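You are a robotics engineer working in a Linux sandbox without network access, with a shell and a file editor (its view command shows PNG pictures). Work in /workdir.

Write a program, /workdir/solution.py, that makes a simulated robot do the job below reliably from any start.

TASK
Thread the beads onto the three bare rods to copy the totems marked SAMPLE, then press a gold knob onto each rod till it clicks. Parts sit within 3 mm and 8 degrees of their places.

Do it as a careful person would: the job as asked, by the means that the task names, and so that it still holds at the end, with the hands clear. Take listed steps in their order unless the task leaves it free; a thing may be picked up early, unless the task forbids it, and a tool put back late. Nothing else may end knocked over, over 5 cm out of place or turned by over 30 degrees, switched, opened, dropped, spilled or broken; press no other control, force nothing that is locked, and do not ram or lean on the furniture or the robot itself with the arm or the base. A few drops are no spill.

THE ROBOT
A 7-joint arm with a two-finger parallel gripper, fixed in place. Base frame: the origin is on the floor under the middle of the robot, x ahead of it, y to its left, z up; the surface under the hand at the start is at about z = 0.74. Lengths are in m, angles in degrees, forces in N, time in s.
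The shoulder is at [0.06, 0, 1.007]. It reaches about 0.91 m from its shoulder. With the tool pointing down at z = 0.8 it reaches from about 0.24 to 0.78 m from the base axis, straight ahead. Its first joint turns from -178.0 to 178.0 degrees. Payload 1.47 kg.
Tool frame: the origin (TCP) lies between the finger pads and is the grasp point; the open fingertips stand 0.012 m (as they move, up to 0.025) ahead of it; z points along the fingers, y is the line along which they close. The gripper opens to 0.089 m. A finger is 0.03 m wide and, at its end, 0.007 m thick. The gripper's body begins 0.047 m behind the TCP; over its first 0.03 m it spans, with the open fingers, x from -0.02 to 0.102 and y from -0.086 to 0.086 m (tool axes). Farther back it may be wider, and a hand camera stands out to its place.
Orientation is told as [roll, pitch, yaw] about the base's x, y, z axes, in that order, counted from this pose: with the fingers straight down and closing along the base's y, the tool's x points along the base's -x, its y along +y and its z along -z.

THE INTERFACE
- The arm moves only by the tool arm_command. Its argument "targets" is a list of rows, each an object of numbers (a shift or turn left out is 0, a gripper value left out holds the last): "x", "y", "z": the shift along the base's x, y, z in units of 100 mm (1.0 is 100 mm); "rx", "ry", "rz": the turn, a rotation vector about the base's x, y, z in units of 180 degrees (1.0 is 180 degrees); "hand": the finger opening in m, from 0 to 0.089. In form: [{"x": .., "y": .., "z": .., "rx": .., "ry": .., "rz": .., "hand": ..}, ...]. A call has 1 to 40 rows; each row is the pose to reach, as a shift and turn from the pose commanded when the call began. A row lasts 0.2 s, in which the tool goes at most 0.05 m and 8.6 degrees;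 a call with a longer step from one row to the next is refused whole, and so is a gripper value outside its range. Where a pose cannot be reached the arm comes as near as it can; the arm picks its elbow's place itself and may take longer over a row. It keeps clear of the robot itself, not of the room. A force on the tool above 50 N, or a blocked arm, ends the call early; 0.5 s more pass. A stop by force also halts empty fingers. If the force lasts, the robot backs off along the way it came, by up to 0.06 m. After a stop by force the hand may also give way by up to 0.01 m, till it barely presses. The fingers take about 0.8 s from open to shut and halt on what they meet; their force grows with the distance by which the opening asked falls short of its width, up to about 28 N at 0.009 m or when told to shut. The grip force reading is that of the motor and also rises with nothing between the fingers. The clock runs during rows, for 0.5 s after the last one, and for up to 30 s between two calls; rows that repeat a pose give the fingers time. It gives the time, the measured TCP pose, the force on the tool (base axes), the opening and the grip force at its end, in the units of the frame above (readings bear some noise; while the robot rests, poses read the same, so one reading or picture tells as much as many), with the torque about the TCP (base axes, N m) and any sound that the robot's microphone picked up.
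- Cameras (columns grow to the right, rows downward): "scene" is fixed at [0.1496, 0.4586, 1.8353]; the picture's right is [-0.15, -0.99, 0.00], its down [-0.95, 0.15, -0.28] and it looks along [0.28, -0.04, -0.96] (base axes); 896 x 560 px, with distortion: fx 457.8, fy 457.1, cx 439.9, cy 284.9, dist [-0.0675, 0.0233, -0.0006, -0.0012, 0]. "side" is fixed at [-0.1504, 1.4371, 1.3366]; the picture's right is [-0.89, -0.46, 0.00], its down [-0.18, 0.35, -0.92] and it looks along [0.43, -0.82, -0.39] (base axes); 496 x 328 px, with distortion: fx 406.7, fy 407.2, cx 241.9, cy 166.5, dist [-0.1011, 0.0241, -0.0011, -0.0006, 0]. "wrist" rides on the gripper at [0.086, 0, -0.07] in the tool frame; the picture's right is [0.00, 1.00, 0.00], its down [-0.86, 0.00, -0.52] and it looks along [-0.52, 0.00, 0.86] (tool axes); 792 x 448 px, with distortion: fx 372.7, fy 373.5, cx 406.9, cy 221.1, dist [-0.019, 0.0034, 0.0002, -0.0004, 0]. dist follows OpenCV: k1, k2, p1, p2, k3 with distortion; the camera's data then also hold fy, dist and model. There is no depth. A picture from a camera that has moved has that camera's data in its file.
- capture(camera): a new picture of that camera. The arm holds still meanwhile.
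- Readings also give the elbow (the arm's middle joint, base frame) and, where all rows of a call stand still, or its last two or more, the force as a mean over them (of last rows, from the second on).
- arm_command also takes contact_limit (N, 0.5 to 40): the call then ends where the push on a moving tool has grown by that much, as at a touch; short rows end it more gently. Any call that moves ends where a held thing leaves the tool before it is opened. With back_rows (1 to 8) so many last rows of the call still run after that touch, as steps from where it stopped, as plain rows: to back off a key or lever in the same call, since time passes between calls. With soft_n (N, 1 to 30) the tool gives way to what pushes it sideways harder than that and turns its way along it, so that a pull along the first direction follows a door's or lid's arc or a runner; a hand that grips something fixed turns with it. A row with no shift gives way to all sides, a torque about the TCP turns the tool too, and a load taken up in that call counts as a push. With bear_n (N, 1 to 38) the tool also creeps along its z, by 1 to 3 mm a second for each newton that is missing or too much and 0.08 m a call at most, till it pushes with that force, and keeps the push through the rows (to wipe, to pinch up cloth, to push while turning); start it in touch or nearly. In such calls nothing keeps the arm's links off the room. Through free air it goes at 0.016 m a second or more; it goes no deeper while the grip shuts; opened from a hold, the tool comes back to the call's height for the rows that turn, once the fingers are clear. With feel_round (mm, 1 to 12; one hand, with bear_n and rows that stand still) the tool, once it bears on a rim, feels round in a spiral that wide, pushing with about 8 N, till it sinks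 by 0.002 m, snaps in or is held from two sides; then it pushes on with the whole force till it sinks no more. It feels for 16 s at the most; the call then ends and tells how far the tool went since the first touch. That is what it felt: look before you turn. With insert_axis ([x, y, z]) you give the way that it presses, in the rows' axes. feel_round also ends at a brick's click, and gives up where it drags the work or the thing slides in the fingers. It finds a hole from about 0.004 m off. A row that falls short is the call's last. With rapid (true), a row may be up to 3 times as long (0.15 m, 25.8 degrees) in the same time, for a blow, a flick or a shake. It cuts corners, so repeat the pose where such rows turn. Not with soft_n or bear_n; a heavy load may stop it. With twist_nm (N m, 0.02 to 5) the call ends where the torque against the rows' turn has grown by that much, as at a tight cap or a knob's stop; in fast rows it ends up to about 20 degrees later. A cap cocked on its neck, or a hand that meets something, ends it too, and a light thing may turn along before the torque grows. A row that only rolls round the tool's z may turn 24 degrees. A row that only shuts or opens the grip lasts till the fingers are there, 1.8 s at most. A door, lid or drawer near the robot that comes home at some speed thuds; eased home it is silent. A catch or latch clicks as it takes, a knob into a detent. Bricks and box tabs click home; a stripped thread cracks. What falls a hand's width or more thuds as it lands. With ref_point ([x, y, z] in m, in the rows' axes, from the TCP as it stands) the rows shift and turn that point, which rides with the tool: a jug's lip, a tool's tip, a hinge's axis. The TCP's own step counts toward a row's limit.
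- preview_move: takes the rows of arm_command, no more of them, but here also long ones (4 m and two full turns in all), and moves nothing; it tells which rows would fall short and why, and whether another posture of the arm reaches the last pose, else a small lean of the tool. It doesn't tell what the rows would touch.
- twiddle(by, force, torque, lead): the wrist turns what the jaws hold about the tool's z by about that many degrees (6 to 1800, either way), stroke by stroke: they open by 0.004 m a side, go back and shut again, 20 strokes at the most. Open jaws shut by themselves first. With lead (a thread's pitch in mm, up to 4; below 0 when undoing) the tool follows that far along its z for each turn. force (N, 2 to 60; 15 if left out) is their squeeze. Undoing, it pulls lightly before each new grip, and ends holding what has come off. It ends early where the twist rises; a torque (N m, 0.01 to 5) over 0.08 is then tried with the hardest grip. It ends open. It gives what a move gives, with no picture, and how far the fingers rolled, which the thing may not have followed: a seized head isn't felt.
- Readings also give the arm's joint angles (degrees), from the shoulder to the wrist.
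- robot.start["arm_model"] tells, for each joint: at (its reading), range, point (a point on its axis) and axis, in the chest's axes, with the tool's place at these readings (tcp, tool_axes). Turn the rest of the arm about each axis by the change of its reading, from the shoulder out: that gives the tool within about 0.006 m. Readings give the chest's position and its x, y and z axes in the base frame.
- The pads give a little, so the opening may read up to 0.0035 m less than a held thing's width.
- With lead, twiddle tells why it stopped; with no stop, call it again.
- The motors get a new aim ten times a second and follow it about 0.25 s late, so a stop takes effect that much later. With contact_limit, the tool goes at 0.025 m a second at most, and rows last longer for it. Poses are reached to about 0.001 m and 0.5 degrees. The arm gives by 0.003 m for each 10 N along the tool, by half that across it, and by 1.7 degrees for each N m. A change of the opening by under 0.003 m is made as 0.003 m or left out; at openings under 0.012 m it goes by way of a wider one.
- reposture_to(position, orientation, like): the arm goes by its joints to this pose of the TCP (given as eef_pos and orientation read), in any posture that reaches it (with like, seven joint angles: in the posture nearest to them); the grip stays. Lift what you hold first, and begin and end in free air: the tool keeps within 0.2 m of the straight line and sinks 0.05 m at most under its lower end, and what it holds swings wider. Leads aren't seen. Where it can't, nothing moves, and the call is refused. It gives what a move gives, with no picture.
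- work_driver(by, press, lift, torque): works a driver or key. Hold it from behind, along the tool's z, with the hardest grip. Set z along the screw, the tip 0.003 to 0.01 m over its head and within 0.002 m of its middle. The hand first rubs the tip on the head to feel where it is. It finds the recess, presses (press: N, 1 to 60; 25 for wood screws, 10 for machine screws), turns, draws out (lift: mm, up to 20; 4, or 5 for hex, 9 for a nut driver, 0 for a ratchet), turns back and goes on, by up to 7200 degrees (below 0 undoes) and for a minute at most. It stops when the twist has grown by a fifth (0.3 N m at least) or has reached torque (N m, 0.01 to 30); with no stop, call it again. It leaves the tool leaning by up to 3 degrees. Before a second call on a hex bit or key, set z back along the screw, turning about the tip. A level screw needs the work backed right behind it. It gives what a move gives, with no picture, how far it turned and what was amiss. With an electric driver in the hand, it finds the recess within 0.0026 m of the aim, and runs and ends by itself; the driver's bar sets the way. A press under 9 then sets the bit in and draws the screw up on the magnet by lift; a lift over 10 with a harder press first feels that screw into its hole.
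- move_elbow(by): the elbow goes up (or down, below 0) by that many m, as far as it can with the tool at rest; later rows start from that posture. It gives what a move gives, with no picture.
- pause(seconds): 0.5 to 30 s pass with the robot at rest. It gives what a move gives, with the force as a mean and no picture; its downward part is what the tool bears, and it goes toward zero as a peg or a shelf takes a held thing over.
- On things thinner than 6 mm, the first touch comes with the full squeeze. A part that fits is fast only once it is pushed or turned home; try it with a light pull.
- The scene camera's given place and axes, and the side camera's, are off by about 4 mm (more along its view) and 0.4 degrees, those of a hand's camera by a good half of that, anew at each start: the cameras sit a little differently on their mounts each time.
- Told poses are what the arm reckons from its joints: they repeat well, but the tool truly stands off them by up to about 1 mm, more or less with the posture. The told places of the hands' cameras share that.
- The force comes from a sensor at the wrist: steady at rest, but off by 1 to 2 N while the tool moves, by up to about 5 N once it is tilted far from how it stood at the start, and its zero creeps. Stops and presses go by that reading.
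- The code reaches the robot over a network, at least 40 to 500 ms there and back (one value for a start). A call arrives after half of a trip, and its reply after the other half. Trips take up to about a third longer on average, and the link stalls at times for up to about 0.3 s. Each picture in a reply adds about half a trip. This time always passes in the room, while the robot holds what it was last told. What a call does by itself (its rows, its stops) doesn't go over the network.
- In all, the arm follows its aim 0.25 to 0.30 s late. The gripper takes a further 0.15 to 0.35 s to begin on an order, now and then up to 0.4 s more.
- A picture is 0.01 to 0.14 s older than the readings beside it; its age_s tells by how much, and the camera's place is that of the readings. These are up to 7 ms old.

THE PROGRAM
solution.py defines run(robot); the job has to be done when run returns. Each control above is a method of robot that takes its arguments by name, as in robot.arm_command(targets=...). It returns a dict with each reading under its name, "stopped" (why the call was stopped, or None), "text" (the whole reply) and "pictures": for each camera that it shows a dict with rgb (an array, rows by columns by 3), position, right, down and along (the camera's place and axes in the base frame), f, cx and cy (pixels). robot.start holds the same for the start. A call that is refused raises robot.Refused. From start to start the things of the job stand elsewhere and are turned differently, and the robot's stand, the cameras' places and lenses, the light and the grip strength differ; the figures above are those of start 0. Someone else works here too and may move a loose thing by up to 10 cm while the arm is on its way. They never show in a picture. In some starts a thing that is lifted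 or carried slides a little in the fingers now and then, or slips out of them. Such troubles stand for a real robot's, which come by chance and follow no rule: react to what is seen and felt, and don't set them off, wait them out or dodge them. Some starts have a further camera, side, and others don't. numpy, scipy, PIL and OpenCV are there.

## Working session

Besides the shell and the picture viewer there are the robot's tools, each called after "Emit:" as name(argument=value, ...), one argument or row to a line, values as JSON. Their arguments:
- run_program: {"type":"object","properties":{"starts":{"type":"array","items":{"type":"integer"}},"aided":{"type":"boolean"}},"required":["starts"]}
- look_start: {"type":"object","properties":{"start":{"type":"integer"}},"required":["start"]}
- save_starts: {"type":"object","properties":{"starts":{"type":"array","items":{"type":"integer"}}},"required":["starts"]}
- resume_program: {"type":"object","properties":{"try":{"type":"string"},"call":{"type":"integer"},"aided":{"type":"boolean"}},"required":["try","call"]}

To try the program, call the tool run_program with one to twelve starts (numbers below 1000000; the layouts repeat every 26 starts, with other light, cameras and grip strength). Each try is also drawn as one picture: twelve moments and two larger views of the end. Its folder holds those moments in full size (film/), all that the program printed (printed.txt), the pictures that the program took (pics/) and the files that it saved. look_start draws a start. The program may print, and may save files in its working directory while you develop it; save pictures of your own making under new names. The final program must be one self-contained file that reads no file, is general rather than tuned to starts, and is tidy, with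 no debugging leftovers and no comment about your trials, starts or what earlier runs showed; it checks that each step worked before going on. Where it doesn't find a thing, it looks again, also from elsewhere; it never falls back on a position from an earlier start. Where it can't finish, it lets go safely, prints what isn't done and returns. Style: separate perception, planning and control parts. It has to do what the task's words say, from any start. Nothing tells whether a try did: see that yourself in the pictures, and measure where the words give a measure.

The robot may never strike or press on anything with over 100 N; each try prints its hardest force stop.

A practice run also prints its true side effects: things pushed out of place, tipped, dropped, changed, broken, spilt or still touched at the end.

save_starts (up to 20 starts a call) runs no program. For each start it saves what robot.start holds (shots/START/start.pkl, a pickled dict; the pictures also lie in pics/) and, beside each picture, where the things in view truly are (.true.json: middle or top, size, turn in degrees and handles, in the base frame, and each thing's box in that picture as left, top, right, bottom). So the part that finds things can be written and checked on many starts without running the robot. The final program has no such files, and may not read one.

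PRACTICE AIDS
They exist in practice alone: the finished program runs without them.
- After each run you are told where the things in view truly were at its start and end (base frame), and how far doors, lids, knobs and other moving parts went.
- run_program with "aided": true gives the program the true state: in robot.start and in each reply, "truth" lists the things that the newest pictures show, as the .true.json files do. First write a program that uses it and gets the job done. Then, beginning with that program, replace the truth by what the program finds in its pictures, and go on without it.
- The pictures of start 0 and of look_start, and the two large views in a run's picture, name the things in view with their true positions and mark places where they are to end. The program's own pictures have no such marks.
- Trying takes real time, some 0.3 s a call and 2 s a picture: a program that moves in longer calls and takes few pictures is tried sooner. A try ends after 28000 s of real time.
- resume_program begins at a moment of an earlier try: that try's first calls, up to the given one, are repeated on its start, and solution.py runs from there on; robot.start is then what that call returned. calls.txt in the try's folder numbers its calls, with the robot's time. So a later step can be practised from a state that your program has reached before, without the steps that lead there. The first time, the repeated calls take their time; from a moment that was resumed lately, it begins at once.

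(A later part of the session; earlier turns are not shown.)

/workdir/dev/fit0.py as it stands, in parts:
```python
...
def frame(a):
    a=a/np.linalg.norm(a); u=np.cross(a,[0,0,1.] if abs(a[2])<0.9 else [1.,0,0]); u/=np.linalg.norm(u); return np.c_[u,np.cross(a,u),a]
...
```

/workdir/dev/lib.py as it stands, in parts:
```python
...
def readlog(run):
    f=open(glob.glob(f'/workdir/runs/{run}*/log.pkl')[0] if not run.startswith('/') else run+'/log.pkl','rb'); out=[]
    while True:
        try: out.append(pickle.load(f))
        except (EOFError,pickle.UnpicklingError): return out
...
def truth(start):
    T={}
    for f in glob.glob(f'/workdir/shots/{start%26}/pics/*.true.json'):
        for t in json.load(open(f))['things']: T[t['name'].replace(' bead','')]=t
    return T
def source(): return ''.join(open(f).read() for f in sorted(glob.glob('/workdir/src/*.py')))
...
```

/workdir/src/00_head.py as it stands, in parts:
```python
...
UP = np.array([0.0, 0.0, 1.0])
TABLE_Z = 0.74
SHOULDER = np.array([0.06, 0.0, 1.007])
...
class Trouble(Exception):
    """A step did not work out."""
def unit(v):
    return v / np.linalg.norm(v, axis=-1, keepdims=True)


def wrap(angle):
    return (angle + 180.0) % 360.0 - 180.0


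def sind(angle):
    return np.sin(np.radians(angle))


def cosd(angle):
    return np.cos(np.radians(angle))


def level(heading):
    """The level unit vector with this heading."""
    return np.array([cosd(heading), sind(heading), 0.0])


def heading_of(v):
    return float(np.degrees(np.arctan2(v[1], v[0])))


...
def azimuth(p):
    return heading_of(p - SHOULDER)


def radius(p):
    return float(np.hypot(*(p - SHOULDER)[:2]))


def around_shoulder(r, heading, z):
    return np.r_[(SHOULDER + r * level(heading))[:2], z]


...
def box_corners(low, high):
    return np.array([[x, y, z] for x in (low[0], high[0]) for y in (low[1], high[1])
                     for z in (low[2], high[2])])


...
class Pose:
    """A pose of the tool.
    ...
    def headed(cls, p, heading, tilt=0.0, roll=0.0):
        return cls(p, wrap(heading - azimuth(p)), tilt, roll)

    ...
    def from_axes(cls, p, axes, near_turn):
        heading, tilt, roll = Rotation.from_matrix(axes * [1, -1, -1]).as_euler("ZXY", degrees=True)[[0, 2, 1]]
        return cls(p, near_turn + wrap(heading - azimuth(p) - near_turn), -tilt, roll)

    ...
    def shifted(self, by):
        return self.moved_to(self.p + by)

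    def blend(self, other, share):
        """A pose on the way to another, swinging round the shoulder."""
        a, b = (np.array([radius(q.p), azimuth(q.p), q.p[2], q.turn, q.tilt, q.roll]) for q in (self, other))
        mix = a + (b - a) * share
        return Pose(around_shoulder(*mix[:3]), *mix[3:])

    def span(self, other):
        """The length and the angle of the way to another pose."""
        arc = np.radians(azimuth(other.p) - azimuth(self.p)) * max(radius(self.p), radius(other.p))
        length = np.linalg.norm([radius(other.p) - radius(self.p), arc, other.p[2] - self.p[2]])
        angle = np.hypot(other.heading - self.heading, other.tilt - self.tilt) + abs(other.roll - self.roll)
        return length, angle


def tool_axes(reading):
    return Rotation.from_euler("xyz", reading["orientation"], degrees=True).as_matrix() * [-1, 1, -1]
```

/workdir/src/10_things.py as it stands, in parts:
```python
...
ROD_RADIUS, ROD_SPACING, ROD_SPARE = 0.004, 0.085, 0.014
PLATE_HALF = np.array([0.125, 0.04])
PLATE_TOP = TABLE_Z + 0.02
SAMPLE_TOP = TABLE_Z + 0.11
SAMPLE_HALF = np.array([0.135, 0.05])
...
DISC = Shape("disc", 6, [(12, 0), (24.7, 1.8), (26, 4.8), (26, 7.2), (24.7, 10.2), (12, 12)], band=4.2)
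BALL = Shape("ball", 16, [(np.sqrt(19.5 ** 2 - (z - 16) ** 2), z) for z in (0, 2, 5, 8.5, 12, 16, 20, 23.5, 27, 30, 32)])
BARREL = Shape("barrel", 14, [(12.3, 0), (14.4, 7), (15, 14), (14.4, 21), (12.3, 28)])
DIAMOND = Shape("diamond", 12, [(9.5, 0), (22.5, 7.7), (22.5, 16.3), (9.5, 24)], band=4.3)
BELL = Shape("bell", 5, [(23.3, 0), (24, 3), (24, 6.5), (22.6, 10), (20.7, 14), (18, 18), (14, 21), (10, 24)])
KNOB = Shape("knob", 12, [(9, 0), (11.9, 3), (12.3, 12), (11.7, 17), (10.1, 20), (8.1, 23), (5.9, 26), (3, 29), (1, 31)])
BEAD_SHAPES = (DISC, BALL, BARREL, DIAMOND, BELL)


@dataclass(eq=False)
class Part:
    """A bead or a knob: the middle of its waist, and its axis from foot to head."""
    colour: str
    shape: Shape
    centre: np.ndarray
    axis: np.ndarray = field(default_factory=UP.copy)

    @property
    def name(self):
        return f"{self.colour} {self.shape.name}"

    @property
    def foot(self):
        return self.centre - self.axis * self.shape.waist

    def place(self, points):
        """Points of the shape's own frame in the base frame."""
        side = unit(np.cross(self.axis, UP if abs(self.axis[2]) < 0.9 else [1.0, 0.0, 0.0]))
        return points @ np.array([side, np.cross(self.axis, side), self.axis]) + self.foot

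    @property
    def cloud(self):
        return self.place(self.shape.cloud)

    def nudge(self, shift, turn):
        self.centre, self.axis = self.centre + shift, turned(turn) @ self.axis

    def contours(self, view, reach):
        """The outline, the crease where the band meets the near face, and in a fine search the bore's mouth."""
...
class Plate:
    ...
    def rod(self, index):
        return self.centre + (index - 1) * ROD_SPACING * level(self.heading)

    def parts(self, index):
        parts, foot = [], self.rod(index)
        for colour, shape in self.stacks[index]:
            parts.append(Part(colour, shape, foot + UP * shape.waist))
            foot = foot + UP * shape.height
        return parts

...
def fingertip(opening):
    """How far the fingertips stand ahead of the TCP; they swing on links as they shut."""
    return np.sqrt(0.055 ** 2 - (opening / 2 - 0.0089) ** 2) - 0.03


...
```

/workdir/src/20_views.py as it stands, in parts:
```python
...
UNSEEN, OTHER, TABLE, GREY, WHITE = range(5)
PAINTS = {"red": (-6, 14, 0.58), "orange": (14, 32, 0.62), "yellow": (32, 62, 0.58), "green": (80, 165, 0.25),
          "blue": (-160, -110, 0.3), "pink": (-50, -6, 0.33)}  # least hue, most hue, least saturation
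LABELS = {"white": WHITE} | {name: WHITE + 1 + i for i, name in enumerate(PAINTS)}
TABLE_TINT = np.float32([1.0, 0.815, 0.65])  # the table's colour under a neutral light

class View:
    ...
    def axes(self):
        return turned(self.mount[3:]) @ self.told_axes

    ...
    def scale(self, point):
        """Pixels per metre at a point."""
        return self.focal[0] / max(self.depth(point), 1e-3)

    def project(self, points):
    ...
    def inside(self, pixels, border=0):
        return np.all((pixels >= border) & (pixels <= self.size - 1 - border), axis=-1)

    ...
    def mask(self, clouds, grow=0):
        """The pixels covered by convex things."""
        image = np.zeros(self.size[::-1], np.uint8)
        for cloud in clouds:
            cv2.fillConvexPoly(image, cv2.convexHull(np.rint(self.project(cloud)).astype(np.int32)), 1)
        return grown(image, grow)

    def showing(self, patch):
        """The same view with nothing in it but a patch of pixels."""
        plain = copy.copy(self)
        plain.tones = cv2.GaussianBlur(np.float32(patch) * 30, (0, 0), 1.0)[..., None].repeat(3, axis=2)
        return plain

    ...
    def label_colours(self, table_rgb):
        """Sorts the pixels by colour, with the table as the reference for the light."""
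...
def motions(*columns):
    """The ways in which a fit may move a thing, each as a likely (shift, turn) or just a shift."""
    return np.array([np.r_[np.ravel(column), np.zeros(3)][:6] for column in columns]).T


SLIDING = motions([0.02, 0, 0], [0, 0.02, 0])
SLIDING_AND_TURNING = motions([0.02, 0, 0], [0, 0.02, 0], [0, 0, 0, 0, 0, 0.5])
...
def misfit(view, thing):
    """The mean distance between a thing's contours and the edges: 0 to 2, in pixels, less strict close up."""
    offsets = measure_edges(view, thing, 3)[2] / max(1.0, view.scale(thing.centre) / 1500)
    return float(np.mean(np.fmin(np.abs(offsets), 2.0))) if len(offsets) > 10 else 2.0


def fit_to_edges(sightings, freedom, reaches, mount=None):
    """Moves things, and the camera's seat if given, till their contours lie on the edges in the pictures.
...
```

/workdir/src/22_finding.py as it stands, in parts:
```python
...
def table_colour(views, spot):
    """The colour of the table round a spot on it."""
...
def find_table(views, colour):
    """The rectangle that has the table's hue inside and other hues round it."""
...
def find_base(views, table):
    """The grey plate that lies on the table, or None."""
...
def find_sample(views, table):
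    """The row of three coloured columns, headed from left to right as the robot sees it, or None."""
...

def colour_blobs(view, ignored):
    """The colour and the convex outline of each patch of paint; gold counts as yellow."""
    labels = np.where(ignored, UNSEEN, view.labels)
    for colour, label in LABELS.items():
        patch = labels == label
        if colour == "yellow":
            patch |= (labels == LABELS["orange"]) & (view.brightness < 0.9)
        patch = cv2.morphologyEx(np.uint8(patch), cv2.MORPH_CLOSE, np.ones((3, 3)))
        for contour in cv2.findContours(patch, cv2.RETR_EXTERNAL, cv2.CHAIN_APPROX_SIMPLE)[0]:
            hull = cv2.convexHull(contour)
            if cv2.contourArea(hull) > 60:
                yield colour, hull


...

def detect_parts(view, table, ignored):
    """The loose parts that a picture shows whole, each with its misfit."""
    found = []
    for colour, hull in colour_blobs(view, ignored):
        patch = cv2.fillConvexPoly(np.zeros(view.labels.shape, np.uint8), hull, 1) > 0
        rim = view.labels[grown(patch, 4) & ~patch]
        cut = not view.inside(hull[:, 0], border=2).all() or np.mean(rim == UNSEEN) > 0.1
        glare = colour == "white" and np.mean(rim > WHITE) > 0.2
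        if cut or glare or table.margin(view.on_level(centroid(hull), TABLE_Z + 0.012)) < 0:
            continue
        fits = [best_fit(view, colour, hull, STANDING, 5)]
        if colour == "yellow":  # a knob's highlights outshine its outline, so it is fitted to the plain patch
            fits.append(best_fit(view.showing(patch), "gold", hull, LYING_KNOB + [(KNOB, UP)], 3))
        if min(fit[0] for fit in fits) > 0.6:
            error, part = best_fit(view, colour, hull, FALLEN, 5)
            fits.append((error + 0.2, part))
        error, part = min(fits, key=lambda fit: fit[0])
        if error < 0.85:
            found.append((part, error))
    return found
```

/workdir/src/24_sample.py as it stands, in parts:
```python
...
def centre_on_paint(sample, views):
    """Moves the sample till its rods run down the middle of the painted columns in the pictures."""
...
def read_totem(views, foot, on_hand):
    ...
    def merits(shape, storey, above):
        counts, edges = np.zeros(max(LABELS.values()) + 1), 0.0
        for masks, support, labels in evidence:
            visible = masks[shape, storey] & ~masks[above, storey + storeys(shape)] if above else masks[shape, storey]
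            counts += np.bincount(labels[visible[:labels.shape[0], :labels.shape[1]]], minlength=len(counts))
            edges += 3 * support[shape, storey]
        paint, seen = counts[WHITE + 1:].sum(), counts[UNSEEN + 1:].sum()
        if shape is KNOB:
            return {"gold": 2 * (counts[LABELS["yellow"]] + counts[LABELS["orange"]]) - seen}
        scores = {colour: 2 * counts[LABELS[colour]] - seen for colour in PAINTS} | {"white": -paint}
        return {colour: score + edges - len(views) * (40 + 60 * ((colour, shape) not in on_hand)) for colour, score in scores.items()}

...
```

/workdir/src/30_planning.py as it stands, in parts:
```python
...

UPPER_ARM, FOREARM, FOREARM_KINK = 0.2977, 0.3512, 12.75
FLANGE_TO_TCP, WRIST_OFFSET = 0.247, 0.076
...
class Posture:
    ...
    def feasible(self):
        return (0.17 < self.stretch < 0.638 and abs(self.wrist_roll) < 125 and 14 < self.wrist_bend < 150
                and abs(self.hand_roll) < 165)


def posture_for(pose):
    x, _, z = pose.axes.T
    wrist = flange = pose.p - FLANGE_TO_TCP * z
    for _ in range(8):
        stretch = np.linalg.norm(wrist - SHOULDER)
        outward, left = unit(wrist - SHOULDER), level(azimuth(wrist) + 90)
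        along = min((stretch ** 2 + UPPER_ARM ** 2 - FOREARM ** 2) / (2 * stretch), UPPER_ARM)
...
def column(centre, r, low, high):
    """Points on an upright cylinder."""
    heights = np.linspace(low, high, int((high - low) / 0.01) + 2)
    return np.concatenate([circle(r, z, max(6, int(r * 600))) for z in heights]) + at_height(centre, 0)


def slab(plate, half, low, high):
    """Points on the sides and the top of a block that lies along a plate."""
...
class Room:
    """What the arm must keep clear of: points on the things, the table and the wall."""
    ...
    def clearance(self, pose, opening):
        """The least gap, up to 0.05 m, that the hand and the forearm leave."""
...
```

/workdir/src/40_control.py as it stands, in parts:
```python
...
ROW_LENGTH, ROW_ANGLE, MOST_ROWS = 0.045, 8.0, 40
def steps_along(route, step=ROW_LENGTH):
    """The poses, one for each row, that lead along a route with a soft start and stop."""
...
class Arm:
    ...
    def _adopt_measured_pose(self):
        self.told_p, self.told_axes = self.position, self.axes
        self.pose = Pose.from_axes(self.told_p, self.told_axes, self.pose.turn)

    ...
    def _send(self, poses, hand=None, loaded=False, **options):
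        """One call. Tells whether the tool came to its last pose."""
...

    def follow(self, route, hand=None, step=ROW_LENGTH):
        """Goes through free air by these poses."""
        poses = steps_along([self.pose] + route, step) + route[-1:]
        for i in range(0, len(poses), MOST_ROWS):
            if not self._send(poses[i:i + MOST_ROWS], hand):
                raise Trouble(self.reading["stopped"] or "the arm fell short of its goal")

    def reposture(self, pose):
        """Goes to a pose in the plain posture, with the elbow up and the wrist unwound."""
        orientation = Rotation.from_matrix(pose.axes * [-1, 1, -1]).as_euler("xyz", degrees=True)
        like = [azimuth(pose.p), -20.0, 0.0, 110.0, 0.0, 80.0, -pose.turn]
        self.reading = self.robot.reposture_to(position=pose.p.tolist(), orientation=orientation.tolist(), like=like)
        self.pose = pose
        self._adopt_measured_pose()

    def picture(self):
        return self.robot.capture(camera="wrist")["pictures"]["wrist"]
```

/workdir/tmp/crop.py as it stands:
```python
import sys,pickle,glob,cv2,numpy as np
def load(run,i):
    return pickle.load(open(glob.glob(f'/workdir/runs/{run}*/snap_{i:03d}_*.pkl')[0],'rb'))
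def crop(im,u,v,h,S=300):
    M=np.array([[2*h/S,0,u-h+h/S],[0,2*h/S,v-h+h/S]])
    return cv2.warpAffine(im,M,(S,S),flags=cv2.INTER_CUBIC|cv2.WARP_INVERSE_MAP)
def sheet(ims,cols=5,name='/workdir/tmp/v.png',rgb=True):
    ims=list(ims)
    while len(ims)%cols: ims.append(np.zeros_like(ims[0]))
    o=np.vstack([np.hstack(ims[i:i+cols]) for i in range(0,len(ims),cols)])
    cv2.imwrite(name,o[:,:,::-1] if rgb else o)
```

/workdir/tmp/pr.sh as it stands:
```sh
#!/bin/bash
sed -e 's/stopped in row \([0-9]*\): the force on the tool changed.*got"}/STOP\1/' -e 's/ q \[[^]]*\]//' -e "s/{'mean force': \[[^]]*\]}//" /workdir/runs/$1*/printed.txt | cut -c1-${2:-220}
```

```bash
cd /workdir && sed -i 's/SAMPLE_TOP = TABLE_Z + 0.11$/SAMPLE_TOP = TABLE_Z + 0.112/' src/10_things.py && ls runs/009_start21 runs/010_start21 | head -40; tmp/pr.sh 009 200 | head -50; tmp/pr.sh 010 200 | head -40
```

```text
runs/009_start21:
calls.txt
film
film.png
pics
printed.txt
snap_001_held.pkl
snap_002_held.pkl
snap_003_over.pkl
snap_004_over.pkl
snap_005_over.pkl
snap_006_in.pkl
snap_007_in.pkl
snap_008_in.pkl
snap_009_in.pkl
snap_010_open.pkl
snap_011_back.pkl
solution.py

runs/010_start21:
calls.txt
film
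film.png
pics
printed.txt
snap_001_over.pkl
snap_002_in.pkl
snap_003_in.pkl
snap_004_back.pkl
solution.py
[-0.00588318  0.          0.01940347]
line [0.5445, 0.3904, 0.7893] e [-0.1  0.4 -0.3] [ 0.  -0.2 -0. ] F [-0.7, -0.1, 0.2] T [-0.09, -0.09, -0.11] w 0.0396 0.0 t 46.0  
line [0.5451, 0.3898, 0.7696] e [ 0.5 -0.2 -0. ] [0.1 0.2 0. ] F [-0.5, -0.4, 0.2] T [-0.08, -0.07, -0.11] w 0.0396 0.1 t 47.8  
grip [0.5451, 0.3898, 0.7696] e [0. 0. 0.] [-0.1  0.   0. ] F [-0.4, -0.3, 0.2] T [-0.09, -0.07, -0.11] w 0.0248 28.3 t 49.0  
snap 1 held
line [0.544, 0.3901, 0.8194] e [-0.6  0.1 -0.2] [-0.  -0.1  0. ] F [-0.5, -0.3, -0.1] T [-0.08, -0.08, -0.09] w 0.0248 28.0 t 50.4  
snap 2 held
go [0.5006, 0.3, 0.98] e [0.6 0.  0. ] [ 0.  -0.4 -0.2] F [-0.2, 0.0, -0.2] T [0.01, -0.02, 0.0] w 0.0248 27.9 t 53.3  
go [0.4648, 0.1473, 0.9537] e [-0.7  0.7  0.4] [ 0.   0.1 -0.1] F [-0.4, 0.3, -0.9] T [-0.09, -0.07, -0.01] w 0.0248 27.9 t 55.5  
snap 3 over
line [0.4659, 0.1465, 0.9224] e [ 0.4 -0.1 -0.9] [-0.2 -0.  -0.1] F [-0.2, 0.4, -0.8] T [-0.1, -0.06, -0.02] w 0.0248 27.3 t 56.6  
snap 4 over
line [0.4651, 0.1462, 0.9169] e [-0.4 -0.4  0.6] [-0.2 -0.  -0.1] F [-0.5, 0.2, -0.6] T [-0.07, -0.07, 0.01] w 0.0248 27.7 t 57.8  
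snap 5 over
line [0.4659, 0.1464, 0.9018] e [ 0.4 -0.2  8.5] [-0.1 -0.3  0.1] F [-0.5, 0.0, 0.4] T [-0.11, -0.09, -0.01] w 0.0248 27.6 t 62.4 STOP stopped in row 20: the force on the tool changed by as much  
depth 11.489733619266973
snap 6 in
line [0.466, 0.1465, 0.9019] e [ 0.5 -0.1  8.6] [ 0.1  0.1 -0.2] F [-0.7, 0.0, 0.9] T [-0.14, -0.11, -0.02] w 0.0248 28.2 t 64.9 STOP stopped in row 9: the force on the tool changed by as much a 
depth 11.389733619266984
snap 7 in
line [0.466, 0.1463, 0.9002] e [ 0.5 -0.3  6.9] [-0.1 -0.7  0.1] F [-5.1, -3.4, 14.1] T [-0.29, -0.26, -0.09] w 0.0248 28.1 t 67.6  
depth 13.089733619267019
snap 8 in
line [0.4664, 0.1463, 0.8938] e [ 0.9 -0.3  0.5] [ 0.1 -0.1 -0.3] F [-1.2, -4.2, 14.0] T [-0.25, -0.26, -0.04] w 0.0248 27.9 t 69.9  
depth 19.48973361926698
snap 9 in
grip [0.4662, 0.1463, 0.894] e [-0.2  0.   0.2] [0. 0. 0.] F [-0.8, 0.2, -0.4] T [-0.08, -0.1, 0.03] w 0.0403 0.1 t 71.9  
snap 10 open
line [0.441, 0.165, 0.9121] e [-1.1  0.5 -8.1] [0.1 1.2 0.5] F [-0.3, 0.3, -0.6] T [-0.1, -0.07, -0.02] w 0.0403 0.1 t 73.0  
snap 11 back
line [0.4411, 0.1647, 0.9725] e [ 0.2 -0.3  0.3] [ 0.  -0.2 -0. ] F [-0.5, 0.2, -0.6] T [-0.1, -0.09, -0.01] w 0.0403 0.0 t 74.3  
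go [0.4807, 0.1359, 0.9771] e [ 0.4  0.4 -0.8] [-0.1  0.1 -0.1] F [-0.2, -0.1, 0.1] T [0.01, -0.04, 0.0] w 0.0 21.1 t 77.2  
snap 1 over
line [0.4795, 0.1348, 0.942] e [-0.8 -0.7  0.1] [ 0.3 -0.1 -0. ] F [-0.1, 0.0, 0.2] T [0.0, -0.01, 0.0] w 0.0 21.4 t 78.3  
line [0.4796, 0.1357, 0.9386] e [-0.7  0.2  5.7] [-0.2 -0.2 -0. ] F [-0.4, 0.0, 1.1] T [-0.01, -0.04, 0.01] w 0.0 22.5 t 81.6 STOP stopped in row 14: the force on the tool changed by as much  
depth -0.6638675727086429
snap 2 in
line [0.4798, 0.1357, 0.9385] e [0.2 0.  0.9] [ 0.3  0.3 -0.1] F [0.0, -0.6, 2.5] T [0.01, 0.0, 0.01] w 0.0 22.5 t 82.7  
depth -0.563867572708654
line [0.4799, 0.1359, 0.9384] e [0.1 0.2 0.9] [-0.2 -0.3  0.5] F [-1.4, -0.6, 4.5] T [0.01, 0.01, 0.0] w 0.0 22.0 t 83.8  
depth -0.46386757270866497
line [0.4801, 0.1359, 0.9383] e [0.2 0.  0.9] [-0.2  0.2 -0. ] F [-1.7, -0.7, 6.2] T [0.02, 0.01, 0.0] w 0.0 21.9 t 84.8  
depth -0.363867572708676
line [0.4805, 0.1357, 0.9378] e [ 0.4 -0.2  0.5] [ 0.3  0.1 -0. ] F [-2.6, -1.1, 7.7] T [-0.03, 0.03, 0.0] w 0.0 22.0 t 85.8  
depth 0.13613242729137998
line [0.4804, 0.1359, 0.9377] e [-0.1  0.2  0.9] [-0.2 -0.2  0.1] F [-2.4, -0.9, 9.2] T [-0.05, 0.0, 0.0] w 0.0 22.0 t 86.8  
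depth 0.23613242729136896
line [0.4806, 0.136, 0.9375] e [0.2 0.1 0.8] [-0.2 -0.3 -0. ] F [-2.3, -1.0, 10.2] T [-0.05, -0.01, 0.0] w 0.0 21.6 t 87.8  
depth 0.43613242729134694
line [0.4812, 0.1361, 0.9375] e [0.6 0.1 1. ] [ 0.4 -0.2 -0. ] F [-1.9, -1.2, 10.1] T [-0.03, 0.01, 0.0] w 0.0 21.8 t 88.8  
depth 0.43613242729134694
line [0.4813, 0.1364, 0.9372] e [0.1 0.3 0.7] [-0.1 -0.2 -0. ] F [-1.0, -0.9, 11.4] T [-0.05, -0.03, 0.0] w 0.0 21.6 t 89.8  
depth 0.7361324272913139
line [0.4815, 0.1363, 0.9372] e [ 0.2 -0.1  1. ] [-0.   0.3  0.1] F [-1.3, -0.2, 13.1] T [0.0, -0.03, -0.01] w 0.0 22.1 t 90.8  
depth 0.7361324272913139
line [0.4813, 0.1361, 0.9367] e [-0.2 -0.2  0.5] [ 0.  0. -0.] F [-6.3, -2.4, 17.0] T [-0.08, 0.1, -0.01] w 0.0 21.9 t 91.8  {'heard': 'snap'}
depth 1.2361324272913699
snap 3 in
clock: 91.8
eef_pos: [0.4813, 0.1361, 0.9367]
orientation: [0.0, 0.0, -90.0]
ft_force: [-6.3, -2.4, 17.0]
torque: [-0.08, 0.1, -0.01]
gripper_width: 0.0
grip_force: 21.9
joint angles: [10.5, -3.1, 7.3, 125.7, 0.4, 57.4, -72.5]
elbow: [0.0939, 0.013, 1.3021]
joints allow a turn about the tool's z of: [240.0, -100.0]
chest position: [-0.0004, -0.0, 1.007]
chest axes: [[1.0, 0.0, 0.0004], [0.0, 1.0, 0.0001], [-0.0004, -0.0001, 1.0]]
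```

```bash
cd /workdir && cat > tmp/t2.py <<'EOF'
import sys; sys.path.insert(0,'/workdir/dev')
from lib import *
from crop import load
d=load('009',1); print(type(d), d.keys() if isinstance(d,dict) else [type(x) for x in d])
ims=[]
for run,i in (('009',1),('009',2),('009',3),('009',4),('009',11),('010',4)):
    d=load(run,i); p=d[0] if not isinstance(d,dict) else d
    p=p.get('wrist',p); p=p.get('pic',p)
    ims.append(crop((255*(p['rgb']/255.)**0.75).astype(np.uint8),405,290,100,400))
sheet(ims,3)
EOF
python3 tmp/t2.py
```

```text
<class 'dict'> dict_keys(['pic', 'read'])
```

View /workdir/tmp/v.png

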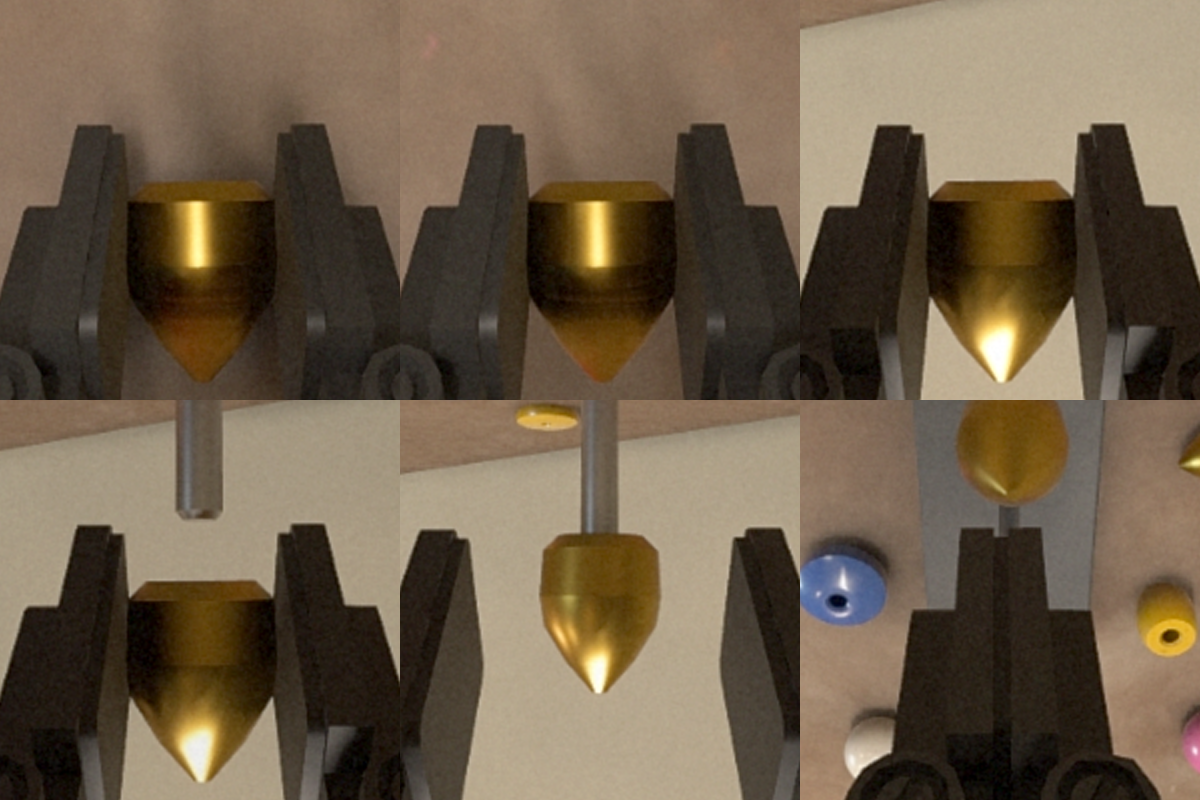

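```bash
cd /workdir && python3 - <<'EOF'
s=open('src/10_things.py').read()
s=s.replace('''    def place(self, points):
        """Points of the shape's own frame in the base frame."""''','''    @property
    def upright(self):
        return self.axis[2] > 0.985

    def held_by(self, tcp, axes):
        """This part in the frame of a tool."""
        return replace(self, centre=(self.centre - tcp) @ axes, axis=self.axis @ axes)

    def carried_to(self, tcp, axes):
        """This part, given in the tool frame, in the base frame."""
        return replace(self, centre=axes @ self.centre + tcp, axis=axes @ self.axis)

    def place(self, points):
        """Points of the shape's own frame in the base frame."""''')
s=s.replace('''    @property
    def name(self):
        return f"{self.colour} {self.shape.name}"
''','''    @property
    def kind(self):
        return self.colour, self.shape
''')
s=s.replace('''BEAD_SHAPES = (DISC, BALL, BARREL, DIAMOND, BELL)
''','''BEAD_SHAPES = (DISC, BALL, BARREL, DIAMOND, BELL)
GOLD_KNOB = ("gold", KNOB)


def name_of(kind):
    return f"{kind[0]} {kind[1].name}"
''')
s=s.replace('''    def parts(self, index):
        parts, foot''','''    def top(self, index):
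        """The top of what a rod carries."""
        return self.rod(index) + UP * sum(shape.height for _, shape in self.stacks[index])

    def parts(self, index):
        parts, foot''')
open('src/10_things.py','w').write(s)

s=open('src/20_views.py').read()
s=s.replace('''    def showing(self, patch):''','''    def without(self, clouds):
        """The same view with these things blanked out."""
        rest, blank = copy.copy(self), self.mask(clouds, grow=3)
        rest.hidden, rest.labels = self.hidden | blank, np.where(blank, UNSEEN, self.labels)
        return rest

    def shares(self, cloud):
        """For each label, the share that it has of a thing's pixels."""
        pixels = self.project(cloud)
        if not self.inside(pixels).all() or self.depth(cloud).min() < 0.02:
            return np.eye(LABEL_COUNT)[UNSEEN]
        labels = self.labels[self.mask([cloud])]
        return np.bincount(labels, minlength=LABEL_COUNT) / len(labels)

    def showing(self, patch):''')
s=s.replace('''TABLE_TINT =''','''LABEL_COUNT = WHITE + 1 + len(PAINTS)
TABLE_TINT =''',1)
open('src/20_views.py','w').write(s)
s=open('src/24_sample.py').read()
s=s.replace("np.zeros(max(LABELS.values()) + 1), 0.0","np.zeros(LABEL_COUNT), 0.0").replace("minlength=len(counts)","minlength=LABEL_COUNT")
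open('src/24_sample.py','w').write(s)
s=open('src/22_finding.py').read()
s=s.replace("def colour_blobs(view, ignored):","def colour_blobs(view):").replace("    labels = np.where(ignored, UNSEEN, view.labels)\n    for colour, label in LABELS.items():\n        patch = labels == label","    for colour, label in LABELS.items():\n        patch = view.labels == label").replace('patch |= (labels == LABELS','patch |= (view.labels == LABELS')
s=s.replace("def detect_parts(view, table, ignored):","def detect_parts(view, table):").replace("colour_blobs(view, ignored)","colour_blobs(view)")
open('src/22_finding.py','w').write(s)
EOF
cat > src/26_scene.py <<'EOF'


# ======================================================================================
# Perception: what is known of the scene
# ======================================================================================

SAMPLE_HEIGHT = 0.19  # of the tallest totem that the sample's stand could carry


def paint_share(view, part):
    """The share of a part's pixels that has its colour."""
    own = {"gold": [LABELS["yellow"], LABELS["orange"]], "white": [WHITE, GREY]}.get(part.colour) or [LABELS[part.colour]]
    return view.shares(part.cloud)[own].sum()


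def fit_held(view, grip):
    """Where a part truly sits in the fingers, starting from where it is thought to; also gives the misfit."""
    x, y, z = view.tool_axes.T
    fits = []
    for slide, reaches in ((0.002, (8, 4, 3, 2)), (0.008, (30, 20, 12, 6, 4, 3, 2))):
        part = grip.carried_to(view.tcp, view.tool_axes)
        freedom = motions(slide * x, 0.0005 * y, slide * z, np.r_[0, 0, 0, 20 * slide * y],
                          np.r_[0, 0, 0, 0.01 * np.cross(y, part.axis)])
        fit_to_edges([(view, part)], {part: freedom}, reaches)
        fits.append((misfit(view, part) + 10 * slide, part))
    error, part = min(fits, key=lambda fit: fit[0])
    return part.held_by(view.tcp, view.tool_axes), error


class Scene:
    """The table and the things on it, as the pictures have shown them so far."""

    def __init__(self):
        self.mount = np.zeros(6)
        self.light = self.table = self.base = self.sample = None
        self.doubts = {}  # for each loose part, how unsure its place and kind are

    @property
    def parts(self):
        return list(self.doubts)

    def tip(self, index):
        """The tip of one of the base's rods."""
        totems = self.sample.stacks
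        return self.base.rod(index) + UP * (sum(shape.height for _, shape in totems[index]) + ROD_SPARE)

    def find_fixtures(self, views, spot):
        """Finds the table, the base and the sample; tells whether all were seen."""
        self.light = table_colour(views, spot)
        for view in views:
            view.label_colours(self.light)
        self.table = find_table(views, self.light)
        self.base, self.sample = find_base(views, self.table), find_sample(views, self.table)
        if self.sample:
            centre_on_paint(self.sample, views)
        return bool(self.base and self.sample)

    def loose_part_of(self, view):
        """A view without the sample and the threaded beads."""
        stand = box_corners(np.r_[-SAMPLE_HALF, TABLE_Z - SAMPLE_TOP], np.r_[SAMPLE_HALF, 0])
        totems = box_corners((-0.12, -0.035, 0), (0.12, 0.035, SAMPLE_HEIGHT))
        clouds = [self.sample.place(stand), self.sample.place(totems)]
        clouds += [part.cloud for index in range(3) for part in self.base.parts(index)]
        return view.without([cloud for cloud in clouds if view.depth(cloud).max() > 0.05])

    def note_parts(self, view):
        """Adds the loose parts that a view shows, and forgets those whose places it shows bare. Gives the former."""
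        view = self.loose_part_of(view)
        for part in self.parts:
            if view.shares(part.cloud)[TABLE] > 0.65:
                del self.doubts[part]
        found = []
        for part, error in detect_parts(view, self.table):
            doubt = error + 250 / view.scale(part.centre)
            rivals = [old for old in self.doubts if np.linalg.norm(old.centre - part.centre) < 0.024]
            if all(doubt < self.doubts[old] + 0.15 or paint_share(view, old) < 0.3 for old in rivals):
                for old in rivals:
                    del self.doubts[old]
                self.doubts[part] = doubt
            found.append(part)
        return found

    def calibrate(self, views):
        """Corrects the camera's seat, so that all views agree on where the beads and the base are."""
        beads = [part for part in self.parts if part.shape is not KNOB and part.upright]
        views = [self.loose_part_of(view) for view in views]
        sightings = [(view, part) for view in views for part in beads if paint_share(view, part) > 0.55]
        freedom = {part: SLIDING for part in beads} | {self.base: SLIDING_AND_TURNING}
        fit_to_edges(sightings + [(view, self.base) for view in views], freedom, (8, 5, 3, 2, 2), self.mount)

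    def follow_base(self, view):
        """Fits the base to a view from close by, also where it has been moved; tells whether it fits."""
        for guess in (self.base, None):
            guess = guess or find_base([view], self.table)
            if guess:
                heading = self.base.heading + wrap(2 * (guess.heading - self.base.heading)) / 2
                plate = replace(self.base, centre=guess.centre, heading=heading)
                fit_to_edges([(view, plate)], {plate: SLIDING_AND_TURNING / 4}, (6, 3, 2, 2))
                if misfit(view, plate) < 1.0:
                    self.base = plate
                    return True
        return False
EOF
cat >> src/30_planning.py <<'EOF'


def room_of(scene, but=None, rod=None):
    """The room as the scene has it, without one loose part or one of the rods."""
    points = [slab(scene.sample, SAMPLE_HALF, TABLE_Z, SAMPLE_TOP), slab(scene.base, PLATE_HALF, TABLE_Z, PLATE_TOP)]
    points += [part.cloud[::4] for part in scene.parts if part is not but]
    for index in range(3):
        points.append(column(scene.sample.rod(index), 0.03, SAMPLE_TOP, SAMPLE_TOP + SAMPLE_HEIGHT))
        if index != rod:
            height = scene.tip(index)[2] if scene.sample.stacks[index] else PLATE_TOP + SAMPLE_HEIGHT
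            points.append(column(scene.base.rod(index), ROD_RADIUS, PLATE_TOP, height))
            points += [part.cloud[::4] + UP * 0.003 for part in scene.base.parts(index)]
    return Room(np.concatenate(points), scene.table)
EOF
cat > src/32_grasps.py <<'EOF'


TRAVEL_HEIGHTS = (0.99, 1.04, 1.09, 1.14)
TABLE_GAP = 0.0015  # under the fingertips when they grip
SIDE_GAP = 0.007  # between an open finger and the part
LOOK_BACK = 0.065  # from where a part gets its last look
TURNS = np.arange(-135, 136, 15)


def cheapest(options, judge):
    """Of (effort, option) pairs, the option with the least effort plus penalty; None if all are ruled out."""
    best, least = None, np.inf
    for effort, option in sorted(options, key=lambda pair: pair[0]):
        if effort >= least:
            break
        cost = effort + judge(option)
        if cost < least:
            best, least = option, cost
    return best


def hazard(room, poses, opening):
    """A penalty for poses that come close to something; infinite if one touches or is out of reach."""
    if not all(posture_for(pose).feasible for pose in poses):
        return np.inf
    gap = min(room.clearance(pose, opening) for pose in poses)
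    return np.inf if gap < 0.002 else 3 * max(1 - gap / 0.016, 0) ** 2


def effort_of(pose, start):
    return abs(pose.turn) / 200 + abs(pose.turn - start.turn) / 300 + max(abs(pose.turn) - 110, 0) / 50


def raised(pose, z):
    """The pose at a travel height, drawn in as far as the reach demands."""
    for r in np.arange(max(radius(pose.p), 0.26), 0.26, -0.02):
        high = replace(pose, p=around_shoulder(r, azimuth(pose.p), max(z, pose.p[2])))
        if posture_for(high).stretch < 0.625:
            return high
    return replace(pose, p=around_shoulder(0.26, azimuth(pose.p), max(z, pose.p[2])))


def way_between(a, b, step=0.025):
    length, angle = a.span(b)
    return [a.blend(b, share) for share in np.linspace(0, 1, int(max(length / step, angle / 10)) + 2)[1:]]


def plan_route(room, start, goal, opening):
    """Poses that lead from one pose up, over all things and down to another."""
    def judge(route):
        poses = [pose for a, b in zip(route, route[1:]) for pose in way_between(a, b, 0.04)]
        if not all(posture_for(pose).feasible for pose in poses[:-1]):
            return np.inf
        gap = min(room.clearance(pose, opening) for pose in poses)
        return np.inf if gap < 0.005 else 10 * max(1 - gap / 0.035, 0) ** 2

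    options = []
    for z in TRAVEL_HEIGHTS:
        first, last = raised(start, z), raised(goal, z)
        middle = first.blend(last, 0.5)
        plain = [raised(Pose(around_shoulder(np.clip(radius(pose.p), 0.36, 0.52), azimuth(pose.p), pose.p[2]), pose.turn), z)
                 for pose in (first, middle, last)]
        options += [(10 * z + extra, [first, *via, last])
                    for extra, via in ((0, []), (0.7, plain[1:2]), (1.4, plain[::2]))]
    route = cheapest(options, judge)
    if not route:
        raise Trouble("no free way leads there")
    return route + [goal]


def opening_for(shape):
    return 2 * (shape.radius + SIDE_GAP)


def grasp_pose(part, heading, tilt):
    """The pose that has a part's waist between the pads, with their lowest corner just over the table."""
    room = part.centre[2] - TABLE_Z - TABLE_GAP + 0.0005
    from_side = min(0.0152, 4 * room / (cosd(tilt) + 4 * abs(sind(tilt))))
    from_tip = (room - from_side * abs(sind(tilt))) / cosd(tilt)
    waist = np.array([np.sign(tilt) * (from_side - 0.0152), 0, fingertip(2 * part.shape.radius) - from_tip])
    pose = Pose.headed(part.centre, heading, tilt)
    return pose.shifted(UP * 0.0005 - pose.axes @ waist)


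def backed_off(pose, by):
    """A pose on the line along which a grasp is approached and left."""
    return pose.shifted(by * unit(UP - pose.axes[:, 2]))


def grasp_hazard(room, grasp, opening):
    """The penalty for a grasp with its approach."""
    near = backed_off(grasp, LOOK_BACK)
    penalty = hazard(room, [grasp, backed_off(grasp, 0.015), backed_off(grasp, 0.04), near], opening)
    return penalty if penalty == np.inf else penalty + hazard(room, way_between(near, raised(near, TRAVEL_HEIGHTS[0])), opening)


def upright_pose(grip, foot, turn):
    """The pose that holds a part upright with its foot at a place."""
    x, y, z = grip.axis
    pose = Pose(foot, turn, np.degrees(np.arctan2(x, -z)), -np.degrees(np.arcsin(y)))
    return pose.shifted(-pose.axes @ grip.foot)


def threading_depth(grip, free_length):
    """How far a held part can go down a rod before the fingers meet the stack or the rod meets the palm."""
    if grip.shape is KNOB:
        tip = fingertip(2 * KNOB.radius)
        lowest = ((box_corners((-0.0152, 0, -0.03), (0.0152, 0, tip)) - grip.foot) @ grip.axis).min()
        return float(np.clip(free_length + lowest - 0.002, 0.005, 0.01))
    return min(free_length - 0.002, 0.06, (grip.foot[2] + 0.041) / max(-grip.axis[2], 0.1))


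def plan_threading(room, grip, tip, depth, start):
    """The best turn of the hand for putting a held part on a rod, with its cost; or None."""
    def judge(turn):
        poses = [upright_pose(grip, tip + UP * height, turn) for height in (-depth, -depth / 2, 0.0, 0.03, 0.06)]
        costs[turn] = effort_of(poses[0], start) + hazard(room, poses, opening_for(grip.shape))
        return costs[turn] - effort_of(poses[0], start)

    costs = {}
    turn = cheapest([(effort_of(Pose(tip, turn), start), turn) for turn in TURNS], judge)
    return None if turn is None else (turn, costs[turn])


def grasp_options(part):
    """The (effort, heading, tilt) of each way to grasp a part so that it can be set upright."""
    if part.upright:
        return [(abs(tilt) / 20 + (tilt < 0) / 4, azimuth(part.centre) + turn, tilt)
                for tilt in (0, 10, -10, 15, 20, -18, 25, 30, 35, 42) for turn in TURNS]
    return [(abs(tilt - 48) / 20, heading_of(-part.axis), tilt) for tilt in (55, 50, 45, 40, 35, 30)]


def plan_grasp(scene, part, index, start):
    """The best (heading, tilt) for taking a part to a rod, or None."""
    table_room, rod_room = room_of(scene, but=part), room_of(scene, but=part, rod=index)
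    tip, onward = scene.tip(index), {}

    def judge(option):
        grasp = grasp_pose(part, *option)
        if grasp.tilt not in onward:
            grip = part.held_by(grasp.p, grasp.axes)
            depth = threading_depth(grip, tip[2] - scene.base.top(index)[2])
            onward[grasp.tilt] = plan_threading(rod_room, grip, tip, depth, Pose(tip))
        if not onward[grasp.tilt]:
            return np.inf
        return onward[grasp.tilt][1] + grasp_hazard(table_room, grasp, opening_for(part.shape))

    return cheapest([(effort + effort_of(Pose.headed(part.centre, heading), start), (heading, tilt))
                     for effort, heading, tilt in grasp_options(part)], judge)
EOF
cat > tmp/layouts.py <<'EOF'
import sys; sys.path.insert(0,'/workdir/dev')
from lib import *
for s in (0,8,13):
    T=truth(s); print(s,T['totem base'] if 'totem base' in T else None, len(T))
EOF
python3 tmp/layouts.py; ls shots/0 shots/0/pics; ls dev tmp
```

```text
0 {'name': 'totem base', 'centre': [0.259, 0.347, 0.829], 'size': [0.25, 0.08, 0.178], 'yaw': 81.0, 'tilt': 0, 'foot_top_z': [0.74, 0.918], 'box': [425, 344, 532, 379]} 16
8 {'name': 'totem base', 'centre': [0.737, 0.215, 0.829], 'size': [0.25, 0.08, 0.178], 'yaw': -136.0, 'tilt': 0, 'foot_top_z': [0.74, 0.918], 'box': [505, 211, 537, 300]} 16
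13 {'name': 'totem base', 'centre': [0.464, 0.124, 0.829], 'size': [0.25, 0.08, 0.178], 'yaw': 176.0, 'tilt': 0, 'foot_top_z': [0.74, 0.918], 'box': [363, 275, 455, 426]} 16
shots/0:
pics
start.pkl

shots/0/pics:
000_scene.json
000_scene.png
000_scene.true.json
000_side.json
000_side.png
000_side.true.json
000_wrist.json
000_wrist.png
000_wrist.true.json
dev:
ba.py
ba2.py
ba3.py
ba4.py
base.py
exp_survey.py
fit0.py
lib.py
rec.py

tmp:
col.py
col2.py
crop.py
det.py
fing.py
he21.pkl
layouts.py
m0.png
m12.png
m18.png
m24.png
m6.png
mont.py
pr.sh
shape.py
sheet.py
t.py
t2.py
top.py
v.png
```

```bash
cd /workdir && python3 - <<'EOF'
s=open('src/40_control.py').read()
a=s.index('    def follow(self'); b=s.index('    def picture(self')
s=s[:a]+'''    def follow(self, route, hand=None, step=ROW_LENGTH):
        """Goes through free air by these poses."""
        poses = steps_along([self.pose] + route, step) + route[-1:]
        for i in range(0, len(poses), MOST_ROWS):
            if not self._send(poses[i:i + MOST_ROWS], hand):
                raise Trouble(self.reading["stopped"] or "the arm fell short of its goal")

    def feel_to(self, goal, limit, step=0.005):
        """Goes slowly to a pose, and tells whether it came there without a touch."""
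        return self._send(steps_along([self.pose, goal], step), contact_limit=limit)

    def push_to(self, goal):
        """A short step against something that resists."""
        self._send([goal, goal], loaded=True)

    def set_fingers(self, opening):
        self.reading = self.robot.arm_command(targets=[{"hand": float(opening)}])

    def raise_elbow(self):
        """The elbow drifts sideways as the arm swings; this brings it back up."""
        wanted, elbow = posture_for(self.pose).elbow, np.array(self.reading["elbow"])
        if np.linalg.norm(wanted - elbow) > 0.05:
            self.reading = self.robot.move_elbow(by=float(abs(wanted[2] - elbow[2]) + 0.01))
            self._adopt_measured_pose()

    def reposture(self, pose):
        """Goes to a pose in the plain posture, with the elbow up and the wrist unwound."""
        orientation = Rotation.from_matrix(pose.axes * [-1, 1, -1]).as_euler("xyz", degrees=True)
        self.reading = self.robot.reposture_to(position=pose.p.tolist(), orientation=orientation.tolist(),
                                               like=posture_for(pose).joint_angles)
        self.pose = pose
        self._adopt_measured_pose()

'''+s[b:]
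open('src/40_control.py','w').write(s)
s=open('src/30_planning.py').read()
s=s.replace('''        return (0.17 < self.stretch < 0.638 and abs(self.wrist_roll) < 125 and 14 < self.wrist_bend < 150
                and abs(self.hand_roll) < 165)
''','''        return (0.17 < self.stretch < 0.638 and abs(self.wrist_roll) < 125 and 14 < self.wrist_bend < 150
                and abs(self.hand_roll) < 165)

    @property
    def joint_angles(self):
        outward = level(azimuth(self.wrist))
        upper, fore = (np.degrees(np.arctan2(link @ outward, link[2])) for link in (self.elbow - SHOULDER, self.wrist - self.elbow))
        upper, fore = upper - UPPER_ARM_KINK, fore % 360 + FOREARM_KINK
        return [float(a) for a in (azimuth(self.wrist), upper, 0, fore - upper, self.wrist_roll, self.wrist_bend, -self.hand_roll)]
''').replace("UPPER_ARM, FOREARM, FOREARM_KINK = 0.2977, 0.3512, 12.75","UPPER_ARM, UPPER_ARM_KINK = 0.2977, 10.16\nFOREARM, FOREARM_KINK = 0.3512, 12.75")
open('src/30_planning.py','w').write(s)
EOF
cat > tmp/t2.py <<'EOF'
import sys; sys.path.insert(0,'/workdir/dev')
from lib import *
exec(source())
L=readlog('012_start39'); k=0
for n,kw,r in L:
    if 'eef_pos' in r:
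        q=Pose.from_axes(np.array(r['eef_pos']),tool_axes(r),-r['joint angles'][6]); P=posture_for(q)
        print(n[:4],round(q.turn),round(q.tilt),np.round(r['joint angles']),np.round(P.joint_angles),(np.array(r['elbow'])-P.elbow).round(3))
EOF
python3 tmp/t2.py
```

```text
star 150 0 [  60.  -22.  -24.  116.   -9.   84. -141.] [ 30. -20.   0. 117.  -0.  83. 150.] [ 0.029 -0.043 -0.005]
arm_ 150 0 [  61.  -21.  -24.  111.   -8.   89. -141.] [ 30. -19.   0. 111.  -0.  88. 150.] [ 0.027 -0.04  -0.003]
repo 0 25 [ 26. -37.  18. 135.  16.  57. -13.] [ 50. -35.   0. 135.   0.  55.   0.] [-0.049  0.05  -0.007]
arm_ 0 25 [ 26. -37.  18. 135.  16.  56. -13.] [ 50. -35.   0. 135.   0.  55.   0.] [-0.049  0.05  -0.006]
arm_ 0 25 [  0. -35.   3. 135.   3.  54.  -3.] [  5. -35.   0. 135.   0.  54.   0.] [-0.     0.012  0.   ]
arm_ 0 25 [-26. -36. -11. 135. -10.  55.   8.] [-40. -35.   0. 135.   0.  55.   0.] [-0.027 -0.035 -0.002]
arm_ 0 50 [-28. -15. -17. 128. -13.  17.  10.] [-46. -15.   0. 128.  -0.  17.  -1.] [-0.017 -0.017 -0.001]
arm_ 0 50 [ -7. -15.  -5. 128.  -5.  17.   4.] [-12. -15.   0. 128.  -1.  17.  -1.] [-0.001 -0.006  0.   ]
arm_ 0 50 [ 15. -15.   7. 128.   5.  17.  -4.] [ 22. -15.   0. 128.   1.  17.   0.] [-0.003  0.008  0.   ]
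arm_ 0 50 [ 36. -16.  19. 128.  14.  17. -10.] [ 56. -15.   0. 128.  -0.  17.  -0.] [-0.022  0.016 -0.001]
arm_ -135 0 [-24. -13.  38. 122.   8.  69. 128.] [  17.  -10.    0.  122.    0.   68. -135.] [-0.011  0.038 -0.002]
arm_ -45 10 [-13. -19.  30. 124.   3.  66.  43.] [ 21. -16.   0. 124.  -8.  66. -52.] [-0.016  0.049 -0.004]
arm_ 45 0 [ -0. -10.  17. 125.   3.  65. -48.] [ 17.  -9.   0. 125.   0.  64.  45.] [-0.004  0.014 -0.   ]
arm_ 135 -15 [  10.  -19.   12.  129.   -9.   60. -128.] [ 23. -19.   0. 129. -13.  61. 124.] [-0.008  0.019 -0.001]
arm_ 141 -52 [  8.   7.  22. 104. -60.  47. -97.] [ 28.   7.   0. 104. -56.  45.  98.] [ 0.005 -0.01  -0.001]
arm_ 141 -52 [  8.  10.  21. 108. -67.  44. -88.] [ 28.   9.   0. 108. -63.  41.  90.] [ 0.008 -0.013 -0.001]
arm_ 121 -52 [ 27.  35.  23.  65. -65.  77. -91.] [ 40.  33.   0.  66. -53.  70.  94.] [ 0.02  -0.021 -0.004]
arm_ 121 -52 [ 26.  35.  22.  73. -67.  72. -84.] [ 40.  33.   0.  74. -55.  65.  88.] [ 0.021 -0.023 -0.004]
```

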